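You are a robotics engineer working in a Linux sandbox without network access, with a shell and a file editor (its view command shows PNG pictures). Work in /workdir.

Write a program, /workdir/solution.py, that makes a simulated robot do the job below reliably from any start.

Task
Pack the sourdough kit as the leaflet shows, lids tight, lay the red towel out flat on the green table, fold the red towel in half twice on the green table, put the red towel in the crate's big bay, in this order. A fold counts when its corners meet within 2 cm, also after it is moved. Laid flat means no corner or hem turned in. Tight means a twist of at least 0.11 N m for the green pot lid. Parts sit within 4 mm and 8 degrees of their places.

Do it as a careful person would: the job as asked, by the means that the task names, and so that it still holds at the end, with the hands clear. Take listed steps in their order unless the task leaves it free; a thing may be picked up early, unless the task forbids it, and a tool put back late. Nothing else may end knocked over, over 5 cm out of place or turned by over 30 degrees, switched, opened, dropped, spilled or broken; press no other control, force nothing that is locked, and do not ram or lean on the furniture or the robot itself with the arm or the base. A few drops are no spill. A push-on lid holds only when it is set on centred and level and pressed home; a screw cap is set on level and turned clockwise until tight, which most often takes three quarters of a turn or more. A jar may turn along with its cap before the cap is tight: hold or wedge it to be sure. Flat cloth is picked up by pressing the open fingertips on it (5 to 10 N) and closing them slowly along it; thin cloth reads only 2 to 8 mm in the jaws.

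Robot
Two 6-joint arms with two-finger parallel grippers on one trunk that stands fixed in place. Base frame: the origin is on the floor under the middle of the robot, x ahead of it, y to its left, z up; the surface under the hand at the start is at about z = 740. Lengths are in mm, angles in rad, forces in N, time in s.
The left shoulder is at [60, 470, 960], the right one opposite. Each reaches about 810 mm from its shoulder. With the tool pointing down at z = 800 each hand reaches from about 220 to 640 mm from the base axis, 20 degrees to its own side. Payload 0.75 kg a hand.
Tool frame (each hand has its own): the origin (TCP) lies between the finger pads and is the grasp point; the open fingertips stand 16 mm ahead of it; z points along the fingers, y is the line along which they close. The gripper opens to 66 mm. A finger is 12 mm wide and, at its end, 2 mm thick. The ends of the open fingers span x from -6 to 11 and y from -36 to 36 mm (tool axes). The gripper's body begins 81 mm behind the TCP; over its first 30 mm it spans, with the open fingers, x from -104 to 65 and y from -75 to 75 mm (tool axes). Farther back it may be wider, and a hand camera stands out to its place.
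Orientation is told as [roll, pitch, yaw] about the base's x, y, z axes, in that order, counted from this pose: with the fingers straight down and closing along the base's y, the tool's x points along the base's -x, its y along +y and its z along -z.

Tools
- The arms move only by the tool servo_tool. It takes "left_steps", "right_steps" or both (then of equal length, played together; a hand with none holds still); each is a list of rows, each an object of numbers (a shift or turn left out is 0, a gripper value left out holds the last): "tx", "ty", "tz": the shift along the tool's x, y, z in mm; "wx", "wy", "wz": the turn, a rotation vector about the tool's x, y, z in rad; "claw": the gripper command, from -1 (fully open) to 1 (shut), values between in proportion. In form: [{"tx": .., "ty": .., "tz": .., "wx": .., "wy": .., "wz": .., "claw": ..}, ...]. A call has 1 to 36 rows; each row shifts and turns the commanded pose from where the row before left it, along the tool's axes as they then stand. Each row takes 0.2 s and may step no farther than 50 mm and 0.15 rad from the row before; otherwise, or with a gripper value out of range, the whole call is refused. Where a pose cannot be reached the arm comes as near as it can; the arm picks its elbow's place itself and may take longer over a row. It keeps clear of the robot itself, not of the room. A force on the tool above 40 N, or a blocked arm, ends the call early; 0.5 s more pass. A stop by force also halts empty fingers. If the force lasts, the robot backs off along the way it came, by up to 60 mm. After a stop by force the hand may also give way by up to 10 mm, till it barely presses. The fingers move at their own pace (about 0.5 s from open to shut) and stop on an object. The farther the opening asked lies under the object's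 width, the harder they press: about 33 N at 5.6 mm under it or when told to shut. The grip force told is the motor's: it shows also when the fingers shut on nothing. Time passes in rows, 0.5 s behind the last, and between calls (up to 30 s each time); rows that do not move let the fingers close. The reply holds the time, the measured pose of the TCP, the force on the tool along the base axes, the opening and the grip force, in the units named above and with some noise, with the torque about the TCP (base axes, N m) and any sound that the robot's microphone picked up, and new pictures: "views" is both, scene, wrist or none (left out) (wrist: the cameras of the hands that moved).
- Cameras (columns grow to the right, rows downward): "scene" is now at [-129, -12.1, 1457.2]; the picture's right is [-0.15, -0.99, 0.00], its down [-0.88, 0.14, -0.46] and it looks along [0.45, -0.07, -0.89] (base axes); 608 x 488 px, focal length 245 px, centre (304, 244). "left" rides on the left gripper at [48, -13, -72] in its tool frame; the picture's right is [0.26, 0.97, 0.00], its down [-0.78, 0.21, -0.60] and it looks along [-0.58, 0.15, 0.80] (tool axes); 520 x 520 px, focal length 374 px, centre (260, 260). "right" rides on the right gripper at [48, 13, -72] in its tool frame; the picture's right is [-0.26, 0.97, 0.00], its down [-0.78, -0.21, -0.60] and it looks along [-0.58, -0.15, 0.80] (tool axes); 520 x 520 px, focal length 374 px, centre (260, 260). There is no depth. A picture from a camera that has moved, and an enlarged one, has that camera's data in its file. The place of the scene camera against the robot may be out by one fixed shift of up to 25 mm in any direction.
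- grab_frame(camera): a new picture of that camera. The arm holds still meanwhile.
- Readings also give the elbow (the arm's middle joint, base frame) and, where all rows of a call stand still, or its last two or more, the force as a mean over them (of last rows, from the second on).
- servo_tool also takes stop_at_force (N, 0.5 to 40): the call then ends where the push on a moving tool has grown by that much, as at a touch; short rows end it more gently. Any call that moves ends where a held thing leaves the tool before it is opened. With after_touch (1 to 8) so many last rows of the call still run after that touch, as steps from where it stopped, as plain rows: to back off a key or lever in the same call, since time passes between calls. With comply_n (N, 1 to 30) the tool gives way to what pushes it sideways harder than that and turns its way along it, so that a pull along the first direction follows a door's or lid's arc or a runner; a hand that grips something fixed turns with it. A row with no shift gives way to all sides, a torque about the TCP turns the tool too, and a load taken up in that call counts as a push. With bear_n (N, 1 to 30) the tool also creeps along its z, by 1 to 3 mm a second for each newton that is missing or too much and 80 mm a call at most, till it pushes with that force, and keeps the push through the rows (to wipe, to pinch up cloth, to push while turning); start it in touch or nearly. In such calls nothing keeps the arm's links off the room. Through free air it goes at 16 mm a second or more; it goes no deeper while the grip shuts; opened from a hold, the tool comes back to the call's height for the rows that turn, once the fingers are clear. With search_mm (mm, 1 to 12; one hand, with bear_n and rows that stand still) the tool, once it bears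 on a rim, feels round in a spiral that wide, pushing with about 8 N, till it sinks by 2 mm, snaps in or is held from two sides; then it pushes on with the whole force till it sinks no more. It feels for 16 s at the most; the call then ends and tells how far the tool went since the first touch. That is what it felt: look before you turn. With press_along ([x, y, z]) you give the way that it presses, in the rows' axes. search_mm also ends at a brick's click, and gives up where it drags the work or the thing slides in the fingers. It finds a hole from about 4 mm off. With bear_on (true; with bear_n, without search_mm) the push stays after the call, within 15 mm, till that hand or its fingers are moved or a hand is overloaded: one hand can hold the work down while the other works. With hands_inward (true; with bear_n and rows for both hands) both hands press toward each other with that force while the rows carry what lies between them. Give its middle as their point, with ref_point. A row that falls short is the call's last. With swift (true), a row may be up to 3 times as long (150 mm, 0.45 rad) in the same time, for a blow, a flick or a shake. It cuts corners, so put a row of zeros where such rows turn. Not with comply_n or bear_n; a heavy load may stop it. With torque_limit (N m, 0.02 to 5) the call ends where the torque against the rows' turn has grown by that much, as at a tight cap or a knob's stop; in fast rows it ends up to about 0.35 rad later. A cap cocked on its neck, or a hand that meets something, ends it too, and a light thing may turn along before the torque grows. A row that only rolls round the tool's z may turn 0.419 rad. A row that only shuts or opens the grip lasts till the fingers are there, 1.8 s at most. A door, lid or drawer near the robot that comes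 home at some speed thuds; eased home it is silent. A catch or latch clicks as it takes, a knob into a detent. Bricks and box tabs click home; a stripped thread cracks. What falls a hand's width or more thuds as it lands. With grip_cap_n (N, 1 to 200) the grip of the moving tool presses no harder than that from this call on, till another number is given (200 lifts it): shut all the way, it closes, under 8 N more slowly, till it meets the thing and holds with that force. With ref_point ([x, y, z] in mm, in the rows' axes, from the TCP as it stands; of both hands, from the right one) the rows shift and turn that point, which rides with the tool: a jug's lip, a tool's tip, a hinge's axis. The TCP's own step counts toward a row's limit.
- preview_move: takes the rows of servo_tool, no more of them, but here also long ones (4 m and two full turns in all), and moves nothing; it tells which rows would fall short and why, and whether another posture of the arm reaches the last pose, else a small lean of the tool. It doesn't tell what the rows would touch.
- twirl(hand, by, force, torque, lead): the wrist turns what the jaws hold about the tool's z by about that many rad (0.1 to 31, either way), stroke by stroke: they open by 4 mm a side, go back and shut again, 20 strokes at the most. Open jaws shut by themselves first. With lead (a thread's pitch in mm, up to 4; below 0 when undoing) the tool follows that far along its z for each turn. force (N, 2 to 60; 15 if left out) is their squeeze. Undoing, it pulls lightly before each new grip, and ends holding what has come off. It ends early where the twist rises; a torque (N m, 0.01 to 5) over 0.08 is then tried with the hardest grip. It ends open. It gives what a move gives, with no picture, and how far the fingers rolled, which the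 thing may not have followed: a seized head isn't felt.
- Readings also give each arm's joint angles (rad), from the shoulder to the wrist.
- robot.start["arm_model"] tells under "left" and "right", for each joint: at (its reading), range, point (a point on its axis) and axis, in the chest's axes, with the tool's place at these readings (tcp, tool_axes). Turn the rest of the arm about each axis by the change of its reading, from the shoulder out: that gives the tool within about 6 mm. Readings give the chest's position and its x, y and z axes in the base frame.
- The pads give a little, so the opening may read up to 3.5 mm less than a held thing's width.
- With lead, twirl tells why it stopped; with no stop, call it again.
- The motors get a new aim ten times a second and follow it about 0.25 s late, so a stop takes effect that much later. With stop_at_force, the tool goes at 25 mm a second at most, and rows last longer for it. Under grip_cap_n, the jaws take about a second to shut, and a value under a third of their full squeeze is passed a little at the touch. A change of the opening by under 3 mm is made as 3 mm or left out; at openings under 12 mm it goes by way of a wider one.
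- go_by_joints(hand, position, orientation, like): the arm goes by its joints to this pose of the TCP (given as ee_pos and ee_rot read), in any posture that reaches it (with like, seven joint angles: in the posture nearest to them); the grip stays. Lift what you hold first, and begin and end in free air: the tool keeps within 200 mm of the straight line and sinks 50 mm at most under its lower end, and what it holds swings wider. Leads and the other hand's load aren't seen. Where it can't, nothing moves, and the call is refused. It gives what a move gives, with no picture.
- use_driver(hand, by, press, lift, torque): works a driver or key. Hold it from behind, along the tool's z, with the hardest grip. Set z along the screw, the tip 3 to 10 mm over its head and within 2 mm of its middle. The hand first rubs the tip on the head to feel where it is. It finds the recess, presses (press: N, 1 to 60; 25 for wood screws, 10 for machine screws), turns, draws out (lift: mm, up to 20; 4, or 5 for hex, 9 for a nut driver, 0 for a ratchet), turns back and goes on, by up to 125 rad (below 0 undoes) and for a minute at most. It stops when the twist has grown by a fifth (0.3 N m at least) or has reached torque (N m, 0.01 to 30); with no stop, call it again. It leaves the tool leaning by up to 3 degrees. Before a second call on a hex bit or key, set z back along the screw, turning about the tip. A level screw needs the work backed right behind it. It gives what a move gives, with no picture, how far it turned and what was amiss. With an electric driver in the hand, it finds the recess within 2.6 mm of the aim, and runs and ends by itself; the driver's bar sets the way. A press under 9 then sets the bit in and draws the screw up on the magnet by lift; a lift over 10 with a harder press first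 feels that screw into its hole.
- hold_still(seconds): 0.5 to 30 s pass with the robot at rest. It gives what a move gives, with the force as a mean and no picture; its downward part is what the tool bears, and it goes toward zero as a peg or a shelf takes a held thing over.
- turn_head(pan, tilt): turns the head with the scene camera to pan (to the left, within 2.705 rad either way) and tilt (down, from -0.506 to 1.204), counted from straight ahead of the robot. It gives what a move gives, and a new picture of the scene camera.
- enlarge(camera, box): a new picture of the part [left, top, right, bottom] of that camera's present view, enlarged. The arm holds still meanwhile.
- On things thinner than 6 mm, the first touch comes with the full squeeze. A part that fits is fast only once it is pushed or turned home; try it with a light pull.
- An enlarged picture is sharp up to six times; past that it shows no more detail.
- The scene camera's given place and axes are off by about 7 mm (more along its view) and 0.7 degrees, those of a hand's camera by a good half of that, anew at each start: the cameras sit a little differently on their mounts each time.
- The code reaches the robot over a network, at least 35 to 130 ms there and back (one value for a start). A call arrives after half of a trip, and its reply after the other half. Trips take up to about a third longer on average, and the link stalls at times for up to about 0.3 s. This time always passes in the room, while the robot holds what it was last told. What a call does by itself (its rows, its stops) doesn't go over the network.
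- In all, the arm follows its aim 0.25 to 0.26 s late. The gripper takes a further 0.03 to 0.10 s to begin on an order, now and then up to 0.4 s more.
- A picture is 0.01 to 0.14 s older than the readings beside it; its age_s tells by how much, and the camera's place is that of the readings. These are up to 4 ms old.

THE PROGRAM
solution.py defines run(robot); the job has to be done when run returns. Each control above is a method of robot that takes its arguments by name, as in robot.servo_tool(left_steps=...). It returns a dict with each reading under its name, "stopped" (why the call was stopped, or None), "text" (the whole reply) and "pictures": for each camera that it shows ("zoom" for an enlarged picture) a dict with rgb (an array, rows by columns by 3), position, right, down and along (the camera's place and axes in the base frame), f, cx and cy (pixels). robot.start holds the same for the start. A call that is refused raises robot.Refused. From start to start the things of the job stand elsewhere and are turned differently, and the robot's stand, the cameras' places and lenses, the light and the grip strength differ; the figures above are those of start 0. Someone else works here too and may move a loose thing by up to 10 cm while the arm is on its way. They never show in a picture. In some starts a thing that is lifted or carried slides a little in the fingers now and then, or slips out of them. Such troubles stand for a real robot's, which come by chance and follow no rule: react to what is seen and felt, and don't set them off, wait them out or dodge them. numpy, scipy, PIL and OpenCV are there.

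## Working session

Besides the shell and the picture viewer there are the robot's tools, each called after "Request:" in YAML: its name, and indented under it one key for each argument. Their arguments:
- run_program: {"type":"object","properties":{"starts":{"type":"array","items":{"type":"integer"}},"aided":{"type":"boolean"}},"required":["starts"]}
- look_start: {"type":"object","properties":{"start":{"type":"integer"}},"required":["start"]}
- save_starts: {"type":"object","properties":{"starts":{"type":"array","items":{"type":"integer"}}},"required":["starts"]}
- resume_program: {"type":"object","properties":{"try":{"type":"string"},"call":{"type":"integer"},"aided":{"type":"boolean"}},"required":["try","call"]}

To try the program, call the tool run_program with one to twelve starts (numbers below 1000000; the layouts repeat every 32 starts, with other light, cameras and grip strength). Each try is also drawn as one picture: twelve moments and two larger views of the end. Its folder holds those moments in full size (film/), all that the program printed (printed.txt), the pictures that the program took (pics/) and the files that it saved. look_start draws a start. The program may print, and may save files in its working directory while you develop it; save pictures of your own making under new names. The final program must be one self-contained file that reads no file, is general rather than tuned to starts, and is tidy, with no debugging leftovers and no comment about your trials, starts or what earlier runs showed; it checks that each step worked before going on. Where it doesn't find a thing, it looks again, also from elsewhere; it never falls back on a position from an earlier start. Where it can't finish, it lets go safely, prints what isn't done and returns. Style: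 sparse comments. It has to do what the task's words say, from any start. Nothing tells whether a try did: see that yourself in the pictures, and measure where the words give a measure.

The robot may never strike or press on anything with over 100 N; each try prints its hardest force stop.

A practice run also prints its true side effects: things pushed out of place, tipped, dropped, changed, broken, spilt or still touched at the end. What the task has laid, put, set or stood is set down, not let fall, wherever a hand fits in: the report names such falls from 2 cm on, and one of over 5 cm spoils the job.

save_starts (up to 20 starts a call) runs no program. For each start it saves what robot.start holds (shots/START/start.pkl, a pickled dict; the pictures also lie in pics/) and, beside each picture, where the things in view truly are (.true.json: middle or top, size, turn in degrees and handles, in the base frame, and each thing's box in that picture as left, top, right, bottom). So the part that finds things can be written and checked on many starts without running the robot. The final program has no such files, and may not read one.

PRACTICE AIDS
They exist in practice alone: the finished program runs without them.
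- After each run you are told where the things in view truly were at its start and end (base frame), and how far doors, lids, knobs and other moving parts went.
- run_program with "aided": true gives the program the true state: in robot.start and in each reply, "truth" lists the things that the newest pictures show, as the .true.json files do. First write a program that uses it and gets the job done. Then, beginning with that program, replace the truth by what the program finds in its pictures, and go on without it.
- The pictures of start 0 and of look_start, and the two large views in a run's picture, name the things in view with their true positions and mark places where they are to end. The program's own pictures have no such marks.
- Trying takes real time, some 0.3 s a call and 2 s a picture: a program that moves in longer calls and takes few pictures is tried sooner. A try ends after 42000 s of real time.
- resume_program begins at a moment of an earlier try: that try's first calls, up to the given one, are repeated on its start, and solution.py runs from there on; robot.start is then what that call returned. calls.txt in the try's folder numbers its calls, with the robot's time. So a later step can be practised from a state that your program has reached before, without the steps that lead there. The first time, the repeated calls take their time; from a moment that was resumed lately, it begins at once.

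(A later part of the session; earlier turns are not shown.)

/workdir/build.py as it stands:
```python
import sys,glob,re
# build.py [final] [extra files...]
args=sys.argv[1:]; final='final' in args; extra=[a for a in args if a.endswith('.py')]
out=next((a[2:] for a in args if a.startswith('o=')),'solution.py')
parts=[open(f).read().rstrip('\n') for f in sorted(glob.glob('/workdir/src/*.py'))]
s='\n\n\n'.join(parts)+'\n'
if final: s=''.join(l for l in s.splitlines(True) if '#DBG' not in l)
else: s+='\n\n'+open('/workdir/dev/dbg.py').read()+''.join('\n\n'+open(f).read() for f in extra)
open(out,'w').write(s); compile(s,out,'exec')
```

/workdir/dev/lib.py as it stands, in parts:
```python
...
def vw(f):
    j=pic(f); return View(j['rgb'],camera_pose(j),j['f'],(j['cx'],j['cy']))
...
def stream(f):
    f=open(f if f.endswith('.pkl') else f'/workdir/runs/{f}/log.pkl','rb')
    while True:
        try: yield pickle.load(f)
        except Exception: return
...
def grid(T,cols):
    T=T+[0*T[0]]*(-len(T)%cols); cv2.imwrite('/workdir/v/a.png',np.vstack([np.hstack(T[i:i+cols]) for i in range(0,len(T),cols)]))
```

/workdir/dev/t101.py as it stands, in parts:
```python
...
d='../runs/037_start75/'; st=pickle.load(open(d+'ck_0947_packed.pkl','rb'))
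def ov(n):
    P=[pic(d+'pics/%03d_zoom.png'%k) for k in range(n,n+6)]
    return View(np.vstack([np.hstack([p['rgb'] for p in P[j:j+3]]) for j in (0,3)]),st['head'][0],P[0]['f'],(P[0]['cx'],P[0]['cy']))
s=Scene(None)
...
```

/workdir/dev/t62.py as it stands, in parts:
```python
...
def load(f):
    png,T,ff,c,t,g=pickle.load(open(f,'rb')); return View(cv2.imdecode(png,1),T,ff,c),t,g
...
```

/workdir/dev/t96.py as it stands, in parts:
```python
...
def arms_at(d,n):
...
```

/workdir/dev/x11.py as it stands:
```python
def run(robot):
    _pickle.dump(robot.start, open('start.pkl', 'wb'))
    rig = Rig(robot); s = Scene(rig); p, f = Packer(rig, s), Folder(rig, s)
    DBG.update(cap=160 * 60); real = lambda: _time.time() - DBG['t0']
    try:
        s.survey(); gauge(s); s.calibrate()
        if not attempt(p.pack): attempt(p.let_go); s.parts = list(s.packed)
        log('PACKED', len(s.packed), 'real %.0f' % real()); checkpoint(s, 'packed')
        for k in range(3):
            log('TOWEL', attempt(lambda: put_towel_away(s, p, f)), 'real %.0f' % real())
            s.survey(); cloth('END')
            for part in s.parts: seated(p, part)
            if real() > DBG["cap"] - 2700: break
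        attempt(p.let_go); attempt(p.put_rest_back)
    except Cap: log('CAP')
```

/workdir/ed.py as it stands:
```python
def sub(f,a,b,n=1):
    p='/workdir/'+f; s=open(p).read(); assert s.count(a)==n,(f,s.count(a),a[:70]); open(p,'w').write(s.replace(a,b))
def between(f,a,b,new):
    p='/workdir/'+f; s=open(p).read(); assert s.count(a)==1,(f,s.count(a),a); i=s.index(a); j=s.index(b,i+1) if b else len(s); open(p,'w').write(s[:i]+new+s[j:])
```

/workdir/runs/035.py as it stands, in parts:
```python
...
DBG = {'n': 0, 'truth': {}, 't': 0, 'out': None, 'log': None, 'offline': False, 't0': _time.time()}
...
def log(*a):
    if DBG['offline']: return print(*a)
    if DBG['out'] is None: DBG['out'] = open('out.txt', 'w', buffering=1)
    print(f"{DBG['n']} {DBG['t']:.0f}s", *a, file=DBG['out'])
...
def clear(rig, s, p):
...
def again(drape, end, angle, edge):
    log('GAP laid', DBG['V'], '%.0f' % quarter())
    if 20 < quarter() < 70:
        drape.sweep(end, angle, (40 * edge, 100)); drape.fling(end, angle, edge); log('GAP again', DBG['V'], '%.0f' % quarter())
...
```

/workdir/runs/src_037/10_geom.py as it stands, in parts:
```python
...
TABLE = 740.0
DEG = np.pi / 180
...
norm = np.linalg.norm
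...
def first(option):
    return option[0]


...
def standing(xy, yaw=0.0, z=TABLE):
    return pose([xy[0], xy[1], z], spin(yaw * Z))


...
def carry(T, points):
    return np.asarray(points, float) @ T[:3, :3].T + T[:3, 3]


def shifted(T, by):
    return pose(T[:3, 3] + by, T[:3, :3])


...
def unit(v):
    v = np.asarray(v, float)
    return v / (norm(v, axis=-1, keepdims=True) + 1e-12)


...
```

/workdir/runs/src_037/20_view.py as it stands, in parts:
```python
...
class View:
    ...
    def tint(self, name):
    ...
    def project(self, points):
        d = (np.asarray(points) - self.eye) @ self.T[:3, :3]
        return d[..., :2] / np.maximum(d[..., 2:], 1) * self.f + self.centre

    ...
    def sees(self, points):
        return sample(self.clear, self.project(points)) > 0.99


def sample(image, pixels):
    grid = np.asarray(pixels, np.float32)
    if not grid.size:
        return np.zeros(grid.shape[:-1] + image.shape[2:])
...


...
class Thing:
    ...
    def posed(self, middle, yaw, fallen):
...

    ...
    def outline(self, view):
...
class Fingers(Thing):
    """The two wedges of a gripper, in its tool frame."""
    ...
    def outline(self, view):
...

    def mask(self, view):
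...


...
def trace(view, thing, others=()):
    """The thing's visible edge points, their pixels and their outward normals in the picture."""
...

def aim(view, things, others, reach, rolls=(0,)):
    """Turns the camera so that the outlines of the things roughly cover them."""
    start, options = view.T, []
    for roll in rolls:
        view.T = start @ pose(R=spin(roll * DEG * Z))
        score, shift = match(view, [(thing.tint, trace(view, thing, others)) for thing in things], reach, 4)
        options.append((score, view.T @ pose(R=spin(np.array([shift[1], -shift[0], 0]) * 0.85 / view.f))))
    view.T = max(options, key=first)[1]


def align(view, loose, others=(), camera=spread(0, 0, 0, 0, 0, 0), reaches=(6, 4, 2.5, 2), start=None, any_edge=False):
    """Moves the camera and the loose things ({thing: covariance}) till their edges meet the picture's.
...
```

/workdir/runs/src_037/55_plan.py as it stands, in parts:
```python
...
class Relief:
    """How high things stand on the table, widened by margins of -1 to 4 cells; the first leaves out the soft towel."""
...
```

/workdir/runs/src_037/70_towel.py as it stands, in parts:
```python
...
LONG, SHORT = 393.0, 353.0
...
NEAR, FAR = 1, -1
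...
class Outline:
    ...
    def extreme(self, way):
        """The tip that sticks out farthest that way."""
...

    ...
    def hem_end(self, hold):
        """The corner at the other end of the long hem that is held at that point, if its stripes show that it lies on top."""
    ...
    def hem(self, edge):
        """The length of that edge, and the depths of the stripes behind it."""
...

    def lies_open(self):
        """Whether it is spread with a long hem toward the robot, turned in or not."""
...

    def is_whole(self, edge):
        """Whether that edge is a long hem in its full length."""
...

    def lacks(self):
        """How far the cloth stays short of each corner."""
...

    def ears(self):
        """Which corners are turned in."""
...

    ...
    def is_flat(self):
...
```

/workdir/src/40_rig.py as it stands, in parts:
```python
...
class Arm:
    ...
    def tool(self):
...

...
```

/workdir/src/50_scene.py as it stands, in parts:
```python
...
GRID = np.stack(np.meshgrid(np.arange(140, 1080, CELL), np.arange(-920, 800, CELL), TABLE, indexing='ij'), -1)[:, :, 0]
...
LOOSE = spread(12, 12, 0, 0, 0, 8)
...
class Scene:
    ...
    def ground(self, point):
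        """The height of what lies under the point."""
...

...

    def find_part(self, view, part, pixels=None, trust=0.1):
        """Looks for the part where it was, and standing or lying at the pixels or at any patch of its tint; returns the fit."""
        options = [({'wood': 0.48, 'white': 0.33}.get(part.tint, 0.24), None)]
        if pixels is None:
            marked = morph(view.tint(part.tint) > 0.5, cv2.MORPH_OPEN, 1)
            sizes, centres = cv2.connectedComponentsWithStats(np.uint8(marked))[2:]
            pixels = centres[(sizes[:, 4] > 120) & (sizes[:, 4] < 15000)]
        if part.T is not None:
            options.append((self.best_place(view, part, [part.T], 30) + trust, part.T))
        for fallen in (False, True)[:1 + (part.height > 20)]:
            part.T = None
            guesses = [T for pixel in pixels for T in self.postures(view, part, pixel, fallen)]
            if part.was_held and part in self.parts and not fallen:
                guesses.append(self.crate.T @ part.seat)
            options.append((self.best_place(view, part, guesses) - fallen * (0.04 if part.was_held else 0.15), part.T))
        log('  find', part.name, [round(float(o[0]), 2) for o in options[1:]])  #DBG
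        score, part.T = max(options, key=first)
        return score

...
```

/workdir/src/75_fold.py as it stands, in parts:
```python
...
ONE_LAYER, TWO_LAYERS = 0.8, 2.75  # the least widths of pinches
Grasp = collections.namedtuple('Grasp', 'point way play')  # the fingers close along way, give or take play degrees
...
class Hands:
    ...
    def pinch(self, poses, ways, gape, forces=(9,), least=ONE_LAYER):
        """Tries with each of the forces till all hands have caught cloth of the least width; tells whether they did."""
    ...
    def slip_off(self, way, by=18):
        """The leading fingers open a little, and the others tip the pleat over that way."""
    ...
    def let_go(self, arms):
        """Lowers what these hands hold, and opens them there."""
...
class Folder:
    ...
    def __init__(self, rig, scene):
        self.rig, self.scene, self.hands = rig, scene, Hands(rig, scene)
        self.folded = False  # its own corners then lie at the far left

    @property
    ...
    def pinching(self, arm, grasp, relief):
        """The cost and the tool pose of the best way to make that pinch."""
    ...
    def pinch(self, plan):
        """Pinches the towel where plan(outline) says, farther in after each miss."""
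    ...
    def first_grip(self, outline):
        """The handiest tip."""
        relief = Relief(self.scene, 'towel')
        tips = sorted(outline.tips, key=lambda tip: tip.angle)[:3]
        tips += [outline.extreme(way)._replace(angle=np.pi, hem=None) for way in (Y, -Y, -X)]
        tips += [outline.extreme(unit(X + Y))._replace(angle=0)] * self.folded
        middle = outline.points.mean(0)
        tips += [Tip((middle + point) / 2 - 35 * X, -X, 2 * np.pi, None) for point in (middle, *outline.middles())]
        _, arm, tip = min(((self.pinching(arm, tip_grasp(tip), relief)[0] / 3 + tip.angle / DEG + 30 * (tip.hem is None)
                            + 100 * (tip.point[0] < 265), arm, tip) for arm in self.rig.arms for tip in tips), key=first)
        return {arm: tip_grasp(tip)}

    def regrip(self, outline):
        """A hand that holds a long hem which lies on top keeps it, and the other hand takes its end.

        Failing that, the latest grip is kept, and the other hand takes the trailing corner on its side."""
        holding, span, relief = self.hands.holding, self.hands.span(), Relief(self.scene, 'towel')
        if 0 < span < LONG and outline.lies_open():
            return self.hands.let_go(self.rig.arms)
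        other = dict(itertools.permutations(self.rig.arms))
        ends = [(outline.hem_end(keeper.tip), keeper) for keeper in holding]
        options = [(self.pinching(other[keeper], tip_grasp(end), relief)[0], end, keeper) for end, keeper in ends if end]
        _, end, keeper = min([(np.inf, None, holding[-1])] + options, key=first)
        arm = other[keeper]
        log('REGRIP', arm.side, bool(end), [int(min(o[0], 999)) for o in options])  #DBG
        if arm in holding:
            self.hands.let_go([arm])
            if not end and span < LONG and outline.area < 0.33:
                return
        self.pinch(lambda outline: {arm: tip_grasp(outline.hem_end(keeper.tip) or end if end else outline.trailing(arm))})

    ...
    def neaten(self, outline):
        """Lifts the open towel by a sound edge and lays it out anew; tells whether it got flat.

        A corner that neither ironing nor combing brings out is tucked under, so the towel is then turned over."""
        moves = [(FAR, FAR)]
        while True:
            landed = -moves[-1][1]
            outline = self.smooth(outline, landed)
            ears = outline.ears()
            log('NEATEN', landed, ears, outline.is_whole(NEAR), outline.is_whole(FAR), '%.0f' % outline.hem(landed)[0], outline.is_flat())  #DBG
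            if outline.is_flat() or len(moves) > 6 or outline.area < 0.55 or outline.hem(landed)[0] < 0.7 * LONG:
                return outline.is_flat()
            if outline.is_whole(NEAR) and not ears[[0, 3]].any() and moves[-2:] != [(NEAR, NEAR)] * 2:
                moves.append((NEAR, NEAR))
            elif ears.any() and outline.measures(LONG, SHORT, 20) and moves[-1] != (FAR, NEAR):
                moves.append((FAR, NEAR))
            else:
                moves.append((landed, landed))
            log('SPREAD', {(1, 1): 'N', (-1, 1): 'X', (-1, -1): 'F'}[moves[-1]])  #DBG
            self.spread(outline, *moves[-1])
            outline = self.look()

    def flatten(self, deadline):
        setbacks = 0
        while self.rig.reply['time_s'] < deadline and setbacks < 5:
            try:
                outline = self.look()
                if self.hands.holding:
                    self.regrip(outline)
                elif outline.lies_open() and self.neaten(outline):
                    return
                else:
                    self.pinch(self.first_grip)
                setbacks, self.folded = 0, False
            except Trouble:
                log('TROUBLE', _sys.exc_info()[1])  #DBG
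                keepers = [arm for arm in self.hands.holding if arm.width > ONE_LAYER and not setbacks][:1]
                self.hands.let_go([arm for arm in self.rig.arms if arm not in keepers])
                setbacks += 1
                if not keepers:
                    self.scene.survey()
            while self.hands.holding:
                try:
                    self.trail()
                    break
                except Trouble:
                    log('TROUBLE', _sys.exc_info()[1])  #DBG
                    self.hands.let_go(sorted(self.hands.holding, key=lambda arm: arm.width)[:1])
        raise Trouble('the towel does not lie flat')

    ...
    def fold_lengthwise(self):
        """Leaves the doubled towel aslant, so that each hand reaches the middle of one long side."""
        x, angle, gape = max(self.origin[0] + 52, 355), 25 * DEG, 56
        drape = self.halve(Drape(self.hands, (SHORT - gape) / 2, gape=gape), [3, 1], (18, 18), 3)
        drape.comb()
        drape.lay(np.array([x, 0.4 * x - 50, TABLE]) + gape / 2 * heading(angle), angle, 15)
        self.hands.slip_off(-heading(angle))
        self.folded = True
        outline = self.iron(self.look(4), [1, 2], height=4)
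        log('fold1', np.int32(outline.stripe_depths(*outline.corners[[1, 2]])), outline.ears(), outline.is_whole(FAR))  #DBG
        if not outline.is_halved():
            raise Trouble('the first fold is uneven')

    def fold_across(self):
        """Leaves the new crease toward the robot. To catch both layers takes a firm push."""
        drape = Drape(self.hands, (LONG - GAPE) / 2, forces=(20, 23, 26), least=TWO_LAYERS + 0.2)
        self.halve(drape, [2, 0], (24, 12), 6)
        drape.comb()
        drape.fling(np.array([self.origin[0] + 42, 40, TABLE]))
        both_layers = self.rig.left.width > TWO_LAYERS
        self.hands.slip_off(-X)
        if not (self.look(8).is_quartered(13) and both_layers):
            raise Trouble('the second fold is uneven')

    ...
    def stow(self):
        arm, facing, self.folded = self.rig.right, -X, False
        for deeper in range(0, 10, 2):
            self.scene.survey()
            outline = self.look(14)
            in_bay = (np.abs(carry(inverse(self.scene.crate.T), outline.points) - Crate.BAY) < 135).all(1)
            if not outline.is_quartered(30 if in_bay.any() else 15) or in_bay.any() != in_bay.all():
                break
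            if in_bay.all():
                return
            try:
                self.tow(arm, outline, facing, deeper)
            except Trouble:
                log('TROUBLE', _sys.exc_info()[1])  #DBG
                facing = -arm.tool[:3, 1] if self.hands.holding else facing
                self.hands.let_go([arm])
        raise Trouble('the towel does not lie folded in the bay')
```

```bash
cd /workdir; cat > e1.py <<'E'
from ed import *
sub('src/20_view.py','''def aim(view, things''','''def faint_places(view, thing, poses, shifts):
    """The poses, each shifted to where its outline runs best along the picture's edges, however faint; the best first."""
    soft = cv2.GaussianBlur(np.log(view.rgb + 15).mean(2), (0, 0), 1.5)
    slopes = np.dstack([cv2.Sobel(soft, cv2.CV_32F, 1 - k, k) * view.clear for k in (0, 1)])
    options = []
    for thing.T in poses:
        points, _, normals = trace(view, thing)
        if len(points) > 8:
            some = slice(None, None, 1 + len(points) // 60)
            met = sample(slopes, view.project(points[some] + shifts[:, None]))
            scores = ((np.abs((met * normals[some]).sum(2)) / (norm(met, axis=2) + 0.03)) ** 3).mean(1)
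            options.append((-scores.max(), shifted(thing.T, shifts[scores.argmax()])))
    return [T for _, T in sorted(options, key=first)]


def aim(view, things''')
f='src/50_scene.py'
sub(f,'''    def find_part(self''','''    def find_on_crate(self, view, part, around, reach):
        """Wood on wood shows by its edges alone. Leaves the part at its best place around that point; returns the fit."""
        view, fits = copy.copy(view), []
        view.clear = view.clear * (view.tint('wood') > -1)
        for pixel in np.vstack([trace(view, thing)[1] for thing in [self.crate] + self.packed if thing is not part]):
            cv2.circle(view.clear, np.int32(pixel).tolist(), 5, 0, -1)
        places = GRID[norm(GRID - around, axis=2) < reach]
        places[:, 2] = [self.ground(place) for place in places]
        shifts = places[places[:, 2] > TABLE + 4] - around
        for fallen in (False, True)[:2 * (len(shifts) > 0)]:
            middle = around + (part.width if fallen else part.height) / 2 * Z
            poses = [part.posed(middle, yaw * DEG, fallen) for yaw in range(0, 1 + 359 * fallen, 15)]
            for part.T in faint_places(view, part, poses, shifts)[:4]:
                fits.append((align(view, {part: LOOSE}, reaches=(6, 4, 2, 2), any_edge=True)[0][part] - 0.05 * fallen, part.T))
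        log('  on crate', [round(float(o[0]), 2) for o in fits])  #DBG
        score, part.T = max(fits, key=first, default=(0, None))
        return score

    def find_part(self''')
sub(f,"view.clear * (view.tint('wood') > -1)","view.clear.copy()")
sub(f,'''        options = [({'wood': 0.48, 'white': 0.33}.get(part.tint, 0.24), None)]
''','''        options = [({'wood': 0.48, 'white': 0.33}.get(part.tint, 0.24), None)]
        region = (carry(self.crate.T, -60 * Y), 280) if pixels is None else (part.middle, 70)
''')
sub(f,'''        log('  find', part.name''','''        if part is self.brush and part.was_held and max(options, key=first)[1] is None:
            options.append((self.find_on_crate(view, part, *region) - 0.08, part.T))
        log('  find', part.name''')
E
python3 e1.py; head -14 src/10_geom.py; sed -n 63,70p src/20_view.py; sed -n 1,12p dev/t96.py
```

```text
"""Packs the sourdough kit, lays out and folds the red towel and puts it in the crate's bay."""
import collections
import contextlib
import itertools

import cv2
import numpy as np
from scipy import ndimage, stats
from scipy.spatial import cKDTree
from scipy.spatial.transform import Rotation

TABLE = 740.0
DEG = np.pi / 180
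X, Y, Z = np.eye(3)
def sample(image, pixels):
    grid = np.asarray(pixels, np.float32)
    if not grid.size:
        return np.zeros(grid.shape[:-1] + image.shape[2:])
    values = cv2.remap(image, grid.reshape(-1, grid.shape[-2], 2), None, cv2.INTER_LINEAR)
    return values.reshape(grid.shape[:-1] + image.shape[2:])


# fingertips of the model over the scene picture before a two-handed pinch
from lib import *
import re
def arms_at(d,n):
    cks=[f for f in sorted(glob.glob(d+'/ck_*.pkl')) if int(f.split('ck_')[1][:4])<=n]; st=pickle.load(open(cks[-1],'rb'))
    rig=Rig.__new__(Rig)
    for i,e in enumerate(stream(d+'/log.pkl'),1):
        if 'left_ee_pos' in e[2]: rig.reply=e[2]
        if i>=n: break
    rig.arms=[Arm.__new__(Arm),Arm.__new__(Arm)]
    for a,dd in zip(rig.arms,st['arms']): vars(a).update(dd,rig=rig,load=None)
    return rig,st
```

```bash
cd /workdir; sed -i 's/^import contextlib$/import contextlib\nimport copy/' src/10_geom.py; cd dev; cat > t102.py <<'E'
__name__='x'; exec(open('t101.py').read()); exec(open('t96.py').read())
s.packed=[s.scraper]; log=print; T=[]
def crop(v):
    if b.T is None: return
    c=np.clip(np.int32(v.project(b.middle)),70,v.size-70); I=cv2.resize(np.uint8(np.clip(v.rgb[c[1]-70:c[1]+70,c[0]-70:c[0]+70,::-1]*1.5,0,255)),None,fx=2,fy=2)
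    for p in trace(v,b)[1]: cv2.circle(I,tuple(np.int32((p-c+70.5)*2)),1,(255,255,0),-1)
    T.append(I)
for n in (189,149):
    v=ov(n); b.T=None; t0=time.time(); print(s.find_part(v,b),None if b.T is None else b.foot,time.time()-t0); crop(v)
print(s.find_on_crate(v,b,carry(s.crate.T,-60*Y),280),b.foot)
N=[i for i,e in enumerate(stream(d+'log.pkl'),1) if e[0]=='grab_frame' and e[1]['camera']=='right' and 167<i<191]
for n,f in zip(N,(200,207,214,221)):
    rig,_=arms_at(d[:-1],948)
    for i,e in enumerate(stream(d+'log.pkl'),1):
        if 'left_ee_pos' in e[2]: rig.reply=e[2]
        if i>=n: break
    a=rig.arms[1]; v=vw(d+'pics/%d_right.png'%f); v.T=a.mount; Fingers(a.width).mask(v); v.T=a.tool@a.mount
    b.T=standing([486,-205],0,763)
    if v.sees(b.middle[None])[0]: print(f,s.find_part(v,b,[v.project(b.middle)]),None if b.T is None else b.foot); crop(v)
grid(T,len(T))
E
OMP_NUM_THREADS=1 python3 t102.py
```

```text
  on crate [0.59, 0.44, 0.12, 0.41, 0.2]
  find brush [0.23, 0.37, 0.51]
0.5092857142857143 [ 483.56 -208.25  763.  ] 1.4420812129974365
  find brush [0.84, 0.69]
0.8419388275765213 [508.29 181.62 740.  ] 0.5204405784606934
  on crate [0.29, 0.23, 0.23, 0.25, 0.32]
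0.323134328358209 [ 327.27 -222.36  782.  ]
  on crate [0.68, 0.28, 0.25, 0.32, 0.32]
  find brush [0.1, 0.08, -0.04, 0.6]
214 0.6018181818181818 [ 482.71 -208.47  763.  ]
```

```bash
cd /workdir; cat > e1.py <<'E'
from ed import *
sub('src/50_scene.py',"*region) - 0.08, part.T))","*region), part.T))")
f='src/75_fold.py'
sub(f,"""        self.folded = False  # its own corners then lie at the far left
""","""        self.folds = 0
        self.by_hem = False  # whether the latest grip was meant for the end of a hem
""")
sub(f,"        tips += [outline.extreme(unit(X + Y))._replace(angle=0)] * self.folded\n","")
between(f,"    def regrip(self, outline):","        options = [(self.pinching(other",'''    def peel(self):
        """Takes just the top layer of the folded towel, near its own corners, which lie at the far left."""
        def plan(outline):
            tip = outline.extreme(unit(X + Y))
            return {arm: Grasp(tip.point - inside * tip.out + 2.5 * self.folds * Z, -tip.out, 30)}

        arm = self.rig.left
        for inside in (55, 75, 90):
            if self.hands.holding:
                self.hands.let_go([arm])
            self.pinch(plan)
            if arm.width < TWO_LAYERS:
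                return

    def regrip(self, outline):
        """A hand that holds a long hem which lies on top keeps it, and the other hand takes its end.

        Failing that, the latest grip is kept, and the other hand takes the trailing corner on its side.
        Where two grips close together did not open the towel, it first hangs from one of them again."""
        holding, span, relief = self.hands.holding, self.hands.span(), Relief(self.scene, 'towel')
        close = 0 < span < LONG
        if close and outline.lies_open():
            return self.hands.let_go(self.rig.arms)
        other = dict(itertools.permutations(self.rig.arms))
        ends = [(outline.hem_end(keeper.tip), keeper) for keeper in holding if not (close and self.by_hem)]
''')
sub(f,"""        arm = other[keeper]
        log('REGRIP'""","""        arm, self.by_hem = other[keeper], bool(end)
        log('REGRIP'""")
sub(f,"if not end and span < LONG and outline.area < 0.33:","if close and not end:")
sub(f,"""            if outline.is_flat() or len(moves) > 6 or outline.area < 0.55 or outline.hem(landed)[0] < 0.7 * LONG:
                return outline.is_flat()
            if outline.is_whole(NEAR) and not ears[[0, 3]].any() and moves[-2:] != [(NEAR, NEAR)] * 2:
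""","""            hems = [outline.hem(edge)[0] for edge in (landed, -landed)]
            hopeless = outline.area < 0.55 or hems[0] < 0.7 * LONG or len(moves) > (2 if max(hems) < LONG - 40 else 6)
            if outline.is_flat() or hopeless:
                return outline.is_flat()
            large = ears & (outline.lacks() > 15)
            if outline.is_whole(NEAR) and not large[[0, 3]].any() and moves[-2:] != [(NEAR, NEAR)] * 2:
""")
sub(f,"""                    self.regrip(outline)
                elif outline""","""                    self.regrip(outline)
                elif self.folds and not setbacks:
                    self.peel()
                elif outline""")
sub(f,"setbacks, self.folded = 0, False","setbacks = self.folds = 0")
sub(f,"        self.folded = True\n","        self.folds = 1\n")
sub(f,"""        self.hands.slip_off(-X)
""","""        self.hands.slip_off(-X)
        self.folds = 2
""")
sub(f,"arm, facing, self.folded = self.rig.right, -X, False","arm, facing = self.rig.right, -X")
sub(f,"""            self.pinch(self.first_grip)
            arm = self.hands.holding[0]
""","""            self.pinch(self.first_grip)
            arm, self.folds = self.hands.holding[0], 0
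""")
E
python3 e1.py; cd dev; export OMP_NUM_THREADS=1; python3 t90.py 028 029 030 031 032 033 035 036 037 2>&1 | cut -c1-150 | tail -60
```

```text
28/10  521 -17, 24 mv  19,-18 h -22, 26 l  -5, 20 e  -5, 20 |  -5, 12 mv  11,-14 h  -9, 25 l -22, 18 e -23, 17  
28/11 1347  -8, 20 mv  16,-16 h -10, 15 l   2, 15 e   3, 16 |  -2,  6 mv  15,-17 h  -8, 10 l  -3, 10 e  -3, 10  
28/19  331  -6,  1 mv  24,-13 h -12, -7 l   7, -4 e   7, -5 |  -6, -7 mv  25,-33 h  -9,-17 l   7, -2 e   7, -2  
28/19  511  -4,  2 mv  21, -8 h   2,  1 l  28, -9 e  28, -9 | -18,  0 mv  22,-27 h -27, -4 l  -4,  0 e  -4,  0  
28/5  961  -6,  5 mv  -1,  0 h -12, -3 l   2,  0 e   3,  1 |  -7,  2 mv   0,  0 h  -3, -1 l   5, -1 e   5, -1 STOP 
30/10   34 -10,  9 mv  15,-16 h -14,  2 l  -1,  7 e   0,  5 |  -8, -8 mv  18,-15 h  -4, -3 l   3, -4 e   2, -5  
31/34 1058  -9,  0 mv  17,-14 h  -6, -4 l  12,  0 e  12,  0 |  -3, -5 mv  15,-16 h   2, -1 l  10,  0 e  10,  1  
31/44  791  -6,  4 mv  16,-17 h  -5, -3 l   4,  0 e   4,  0 |  -8, -1 mv  15,-13 h  -4, -3 l  14, -1 e  16,  0  
31/48 1023  -1,  9 mv  19,-11 h -10,  0 l   0, -1 e   0,  0 |  -6,  5 mv  16,-16 h  -1,  0 l   7,  0 e   6,  0  
31/48 1524  -1,  4 mv  21,-16 h  -6,-13 l  19,-11 e  19,-11 |  -4,-12 mv  21, -8 h  24,-18 l  49,-17 e  48,-16  rej
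31/50  975  -5,  2 mv  19,-14 h  -5, -2 l   4,  2 e   3,  1 |  -8, -3 mv  17,-16 h  -3, -4 l   4,  0 e   4, -2  
31/53  867  -6,  9 mv  11,-11 h  -9,  1 l   7,  6 e   4,  5 | -10,  1 mv  18,-19 h  -4,  5 l  -1,  4 e   0,  4  
31/55  888  -4,  3 mv  15,-15 h -11,  1 l   2,  2 e   1,  1 |  -7,  0 mv  19,-15 h   3,  0 l   3, -1 e   4,  0  
31/61 1536  -4,  9 mv  31,-13 h  -2, 19 l  11, 20 e  11, 19 |  -5,  3 mv  20,-23 h -13, 15 l  -8, 17 e  -9, 17  rej
32/10  205 -11,  5 mv  19,-13 h -14,  1 l   0,  5 e   0,  5 | -19,  6 mv  19,-19 h -13, 12 l  -7, 10 e  -8, 11  
32/19  368 -13, -6 mv  22,-39 h -24, -8 l -29,-13 e -27,-12 | -22,-17 mv  25,-20 h -37,-20 l -32,-21 e -33,-18  
32/25  353  -9, 11 mv  22,-18 h -12,  6 l  14,  8 e  14,  8 |  -8,  0 mv  19,-14 h   3,  3 l   4,  2 e   9, 13  
32/42  313 -11, -1 mv  20,-15 h  -7, -2 l   7, -1 e   8,  0 | -10,-11 mv  18,-18 h  -1, -7 l   2, -5 e   2, -4  
32/57  255  -9, 11 mv  21,-13 h  -8, 10 l   8,  6 e   8,  4 | -13,  0 mv  21,-17 h   0, 22 l  16,-13 e  19, -9  
35/0  337  -8,  2 mv  17,-18 h -18,  0 l   8,  4 e   8,  3 | -11,  0 mv  21,-15 h  -2,  0 l   4,  0 e   4,  0  
35/2  302 -10,  4 mv  16,-16 h -10,  2 l   3,  3 e   3,  3 |  -9,  1 mv  18,-18 h  -1,  0 l   5, -1 e   4, -1  
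35/4  333 -12, -1 mv  20,-13 h  -9,  0 l   3,  0 e   3,  0 | -11, -3 mv  19,-14 h  -3, -4 l   3, -4 e   2, -3  
35/7  392 -15, 11 mv  21,-13 h  -9, 10 l   4, 13 e   2, 14 | -13,  4 mv  24,-22 h -19,  3 l -10,  9 e  -9,  8  
35/8  455 -10, -2 mv  10,-23 h -38,-16 l  25,-14 e  25,-14 | -21,-26 mv  16,-19 h -13,-29 l  18,-15 e   0,-14  rej
37/64  988 -10, -2 mv  20,-17 h -11, -5 l   4,  0 e   4,  0 |  -8,  0 mv  17,-17 h   2, -1 l   8, -5 e   8, -6  
37/64 1205 -11, -9 mv  19,-36 h -28,-19 l -28,-20 e -25,-17 | -10, -9 mv  17,-15 h  -1,-18 l   9,-18 e   7,-19  rej
37/65  854  -6,  5 mv  35,-15 h  -3,  3 l  27,  7 e  30, 10 |  -6, -3 mv  19,-14 h   3, -1 l   7,  3 e   7,  3  rej
37/65 1180  -6, 13 mv  50,-19 h -11, 11 l   0,  6 e   0,  5 | -18, 11 mv  19,-13 h  -4,  3 l   3,  1 e   2,  0  
37/68 1031 -10,  7 mv  19,-16 h -10, 13 l   3, 11 e   2,  9 | -11,  0 mv  18,-20 h -18,  4 l -11,  7 e -11,  7  rej
37/68 1365  -9,  8 mv  17,-15 h -15,  5 l   1,  4 e   2,  4 | -11,  7 mv  21,-16 h   2,  1 l   8,  0 e   8, -1  
37/72  902 -14,  2 mv  20,-14 h -12, 14 l   2, 13 e   1, 11 | -13,  2 mv  19,-18 h -23, 10 l -14, 12 e -14, 12  rej
37/72 1188 -16,  0 mv  -5, -2 h -36,-13 l  -8, -8 e  -7, -8 | -20, -5 mv   0,  0 h -17,-15 l  -7,-14 e -12, -7 STOP rej
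37/74  938  -6,  0 mv   0,  4 h -10,  0 l   3,  0 e   3,  0 |  -4,  0 mv   5,  3 h   1,  0 l   6, -2 e   7, -1 STOP 
37/74 1375  -8, -5 mv   4,  7 h  -4,  6 l   8,  8 e   8,  8 | -27, -5 mv  -2, -3 h -27,  2 l -28,  4 e -31,  7 STOP rej
37/75 1417 -13,  0 mv  16,-18 h -24,  1 l -18,  0 e -18,  0 |  -9,  3 mv  20,-20 h -12,  0 l  -6,  2 e  -7,  2  rej
37/78  904 -11,  3 mv  13,-15 h -18,  4 l   1,  5 e   2,  4 | -13,  0 mv  18,-20 h -14,  5 l  -8,  6 e  -9,  6  
37/78 1465 -12, -8 mv  10,-21 h -37,-18 l -24,-17 e -24,-17 | -11, -8 mv  35,-24 h  -7,-16 l  -6,-15 e  -6,-14  rej
37/79 1006 -12, -2 mv  19,-18 h -20, -9 l -10, -9 e -12, -9 | -16, -7 mv  47,-19 h  -7,-20 l   0,-14 e   1,-10  
37/79 1310  -9,  6 mv  20,-19 h -19, -1 l  -7, -1 e  -7, -1 |  -7,  3 mv  20,-13 h   1, -7 l  10, -2 e  10, -2  
37/83  852 -14, -1 mv  17,-21 h -25,  0 l -15, -5 e -15, -5 | -10,  0 mv  18,-16 h  -2, -6 l   5, -7 e   3, -7  
```

```bash
cd /workdir/dev; cat > t103.py <<'E'
import glob,pickle,collections
def stream(f):
    f=open(f,'rb')
    while True:
        try: yield pickle.load(f)
        except Exception: return
R=collections.defaultdict(list)
for f in sorted(glob.glob('../runs/0[23]*_start*/log.pkl')): R[f[8:11]].append(f)
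for r,F in R.items():
    L=[(e[2]['time_s'],e[3]) for e in stream(F[0]) if 'time_s' in e[2] and len(e)>3]
    if len(L)>20:
        q=[L[int(k*(len(L)-1)/4)] for k in range(5)]
        print(r,len(F),['%.1f'%((b[1]-a[1])/(b[0]-a[0])) for a,b in zip(q,q[1:])],end=' | ')
E
python3 t103.py; cd ..; python3 build.py dev/ident.py dev/x11.py; export OMP_NUM_THREADS=1; timeout 280 python3 dev/mock.py runs/021_start10/ck_0172_flat.pkl 0 dev/x9.py 2>&1 | tail -8 | cut -c1-200; cat dev/x9.py; cat dev/mock.py | head -50
```

```text
020 1 ['7.5', '7.5', '8.4', '8.9'] | 021 12 ['3.1', '15.7', '16.2', '14.9'] | 023 1 ['8.7', '10.4', '12.6', '10.0'] | 024 1 ['12.3', '11.7', '13.1', '11.6'] | 025 1 ['12.2', '13.9', '8.0', '7.1'] | 026 1 ['15.6', '13.8', '10.5', '11.1'] | 027 1 ['11.3', '14.4', '9.1', '11.4'] | 028 12 ['2.3', '2.5', '2.9', '7.9'] | 030 1 ['12.2', '15.8', '12.8', '12.5'] | 031 12 ['2.5', '2.8', '4.5', '5.5'] | 032 12 ['2.9', '7.5', '8.1', '5.2'] | 033 1 ['2.0', '2.2', '2.2', '1.8'] | 034 1 ['1.8', '1.6', '1.5', '1.8'] | 035 12 ['2.2', '5.1', '6.9', '7.9'] | 037 12 ['2.5', '2.6', '6.3', '4.9'] |   look 0.20 26 [165.69 171.3  232.81 126.89] [[313, -35], [469, -104], [436, 125], [309, 130]]
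  look 0.20 26 [164.55 170.53 230.91 126.15] [[309, -34], [464, -104], [432, 124], [306, 129]]
pinch right [341.88  48.17 742.  ] lean 8 [-2.13 -5.59  0.01] 2.5 50.0 9
  raised [('right', 2.5)]
  moved True [('right', array([0.13, 0.49, 0.05]), 2.5, 7, [0, 0, 0])]
  look 0.18 51 [290.82 129.98 219.79 145.37] [[418, -455], [465, -334], [464, -114], [333, -177]]
TROUBLE the towel does not lie folded in the bay
time 438.1999999999894
def run(robot):
    global TWO_LAYERS
    rig, s, more = restore(robot); f = Folder(rig, s); p = Packer(rig, s)
    s.pots, s.lids, s.packed, s.parts = [], [], [], []; s.rest.T = None
    s.survey = lambda *a: None; TWO_LAYERS = 1; P0 = robot.P.copy(); Outline.is_quartered = lambda *s: True
    for edge, cx, cy, yaw in ((305, 550, -360, 0), (190, 450, -410, 20)):
        log('VARIANT', edge, cx, cy); s.table.T = standing((edge + 350, 0)); s.crate.T = standing((cx, cy), yaw * DEG); robot.P[:] = P0
        def strip():
            x = max(f.origin[0] + 52, 355); robot.P[:] = np.array([x, .4 * x - 50, 741]) + np.abs(robot.U[:, :1] - SHORT / 2) * heading(25 * DEG) + (robot.U[:, 1:] - LONG / 2) * heading(115 * DEG)
        for step in [lambda: f.flatten(rig.reply['time_s'] + 100), f.fold_lengthwise, strip, f.fold_across, f.stow]:
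            try: step()
            except Trouble as e: log('TROUBLE', e); f.hands.let_go(rig.arms)
# crude towel mock: catches Python errors and reach problems.  usage: mock.py ckfile [seed]
exec(open('/workdir/dev/lib.py').read())
import base64,zlib
class Mock:
    class Refused(Exception): pass
    def __init__(s,st,seed):
        s.cmd={a['side']:a['command'].copy() for a in st['arms']}; s.w={'left':66.,'right':66.}; s.pin={}; s.q={}; s.t=0; s.rig=None
        n,m=13,15; s.U=np.stack(np.meshgrid(np.linspace(0,SHORT,n),np.linspace(0,LONG,m),indexing='ij'),-1).reshape(-1,2); I=np.arange(n*m).reshape(n,m)
        s.Q=np.stack([I[:-1,:-1],I[1:,:-1],I[1:,1:],I[:-1,1:]],-1).reshape(-1,4); s.E=[]
        for p in (0,1): s.E+=[(I[p:-1:2].ravel(),I[p+1::2].ravel(),1),(I[:,p:-1:2].ravel(),I[:,p+1::2].ravel(),1),(I[p:-1:2,:-1].ravel(),I[p+1::2,1:].ravel(),.5),(I[p:-1:2,1:].ravel(),I[p+1::2,:-1].ravel(),.5)]
        r=np.random.default_rng(seed); P=s.U-s.U.mean(0)
        for k in range(3*(seed>0)):
            h=heading(r.uniform(0,7))[:2]; d=(P-P.mean(0))@h-r.uniform(10,50); P=P-2*np.maximum(d,0)[:,None]*h
        s.P=np.c_[P-P.mean(0)+(450,40),np.full(len(P),741.)]; s.start=s.reply()
    def tip(s,h):
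        a=getattr(s.rig,h); return carry(a.true(backward(a.shoulder,s.read[h]),a.errors),TIP)
    def reply(s):
        s.read={}
        for h,T in s.cmd.items():
            sh=np.array([60,470 if h=='left' else -470,960.]); q=backward(sh,T); w=weight_moments(q); q=q+2.9*w/1000; fr=np.array([4,3.6+1.15*abs(w[1]),7,2.2,1.8,5])/1000; s.q[h]=np.clip(s.q.get(h,q),q-fr,q+fr); s.read[h]=forward(sh,s.q[h])[0]
            if norm(wrist(T)-sh)>612: print('  OUT OF REACH',h,T[:3,3],norm(wrist(T)-sh))
            if s.rig: s.read[h]=shifted(s.read[h],max(742-s.tip(h)[2],0)*Z)
        if len(s.pin)==2:
            d=s.tip('left')-s.tip('right'); e=max(norm(d)-norm(s.U[s.pin['left']]-s.U[s.pin['right']]),0)/2*unit(d)
            s.read={'left':shifted(s.read['left'],-e),'right':shifted(s.read['right'],e)}
        r={'stopped':None,'time_s':s.t,'pictures':{}}
        for h,T in s.read.items(): r.update({h+'_ee_pos':T[:3,3],h+'_ee_rot':Rotation.from_matrix(T[:3,:3]@downward(0).T).as_euler('xyz'),h+'_grip_width':s.w[h],h+'_ft_force':[0,0,0],h+'_ft_torque':[0,0,0]})
        return r
    def close(s):
        A=[getattr(s.rig,h) for h in s.cmd]; T=[a.true(backward(a.shoulder,s.read[a.side]),a.errors) for a in A]
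        s.near=min(s.near,cKDTree(limb(A[0],T[0])).query(limb(A[1],T[1]))[0].min()); s.hard=np.maximum(s.hard,[a.strain(t) for a,t in zip(A,T)])
    def hold_still(s,seconds): return s.reply()
    def servo_tool(s,left_steps=(),right_steps=(),**k):
        assert 0<max(len(left_steps),len(right_steps))<=36 and (not left_steps or not right_steps or len(left_steps)==len(right_steps))
        s.near,s.hard=999,0
        for rows in itertools.zip_longest(left_steps,right_steps,fillvalue={}):
            old={h:s.tip(h) for h in s.cmd}; s.t+=.2
            for h,row in zip(('left','right'),rows):
                s.cmd[h]=s.cmd[h]@nudged(pose(),np.array([row.get(x,0) for x in ROW_KEYS],float))
                if 'claw' in row:
                    assert abs(row['claw'])<=1; s.w[h]=(1-row['claw'])*33
                    if s.w[h]>8: s.pin.pop(h,None)
                    elif s.w[h]<1:
                        d=norm(s.P-old[h],axis=1)
                        if d.min()<24: s.pin[h]=d.argmin(); s.w[h]=2.5
            s.reply(); s.close(); new={h:s.tip(h) for h in s.cmd}
            for f in np.linspace(0,1,13)[1:] if s.pin else ():
                P0=s.P.copy(); s.P[:,2]-=4
                for _ in range(4):
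                    for a,b,k in s.E:
```

```bash
cd /workdir; export OMP_NUM_THREADS=1; sed -e 's/for edge, cx, cy, yaw in .*/for edge, cx, cy, yaw in ((305, 550, -360, 0),):/' -e "s/for step in .*/for step in [strip, lambda: setattr(f, 'folds', 1), lambda: f.flatten(rig.reply['time_s'] + 190)]:/" dev/x9.py > dev/x9b.py; timeout 200 python3 dev/mock.py runs/021_start10/ck_0172_flat.pkl 0 dev/x9b.py 2>&1 | grep -v -E "moved|look" | tail -22 | cut -c1-140; timeout 100 python3 dev/kmock.py 3 2>&1 | tail -3 | cut -c1-140; python3 build.py dev/ident.py dev/x11.py; cp -r src runs/src_038
```

```text
  smoothed [('left', array([15.82, 22.21,  0.  ]), 50.0), ('right', array([ 16.34, -23.43,   0.  ]), 50.0)]
NEATEN 1 [False False  True False] False False 365 False
SPREAD N
pinch left [373.95 217.68 742.  ] lean 0 [-4.86  3.61  0.  ] 2.5 50.0 9
pinch right [374.15 -60.38 742.  ] lean 0 [-4.75 -4.64  0.  ] 2.5 50.0 9
  raised [('left', 2.5), ('right', 2.5)]
stretched 344.1745115294653 344.09754369927845
  smoothed [('left', array([-22.76,  22.11,   0.  ]), 50.0), ('right', array([-22.63, -23.24,   0.  ]), 50.0)]
NEATEN -1 [False False False False] False True 394 False
SPREAD F
pinch left [575.69 219.03 742.  ] lean 22 [-8.32  3.    0.01] 2.5 50.0 9
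pinch right [576.87 -87.35 742.  ] lean 22 [-6.23 -4.27  0.  ] 2.5 50.0 9
  raised [('left', 2.5), ('right', 2.5)]
   near 203 strain [0.  0.8]
  smoothed [('left', array([16.05, 22.12,  0.  ]), 50.0), ('right', array([ 16.35, -23.43,   0.  ]), 50.0)]
  smoothed [('right', array([-23.41, -30.6 ,   0.  ]), 62.0)]
NEATEN 1 [ True False False False] False False 334 False
pinch left [581.24 205.09 742.  ] lean 14 [-6.44  2.21  0.01] 2.5 50.0 9
  raised [('left', 2.5)]
length 457.16268009126486 [ 390.05   70.   1280.11]
TROUBLE the towel does not lie flat
time 339.19999999999226
handover [-0.   -0.   -0.01] 0 0
felt [ 1.02 -0.01 -0.02] 0.0
time 708.3999999999975
```

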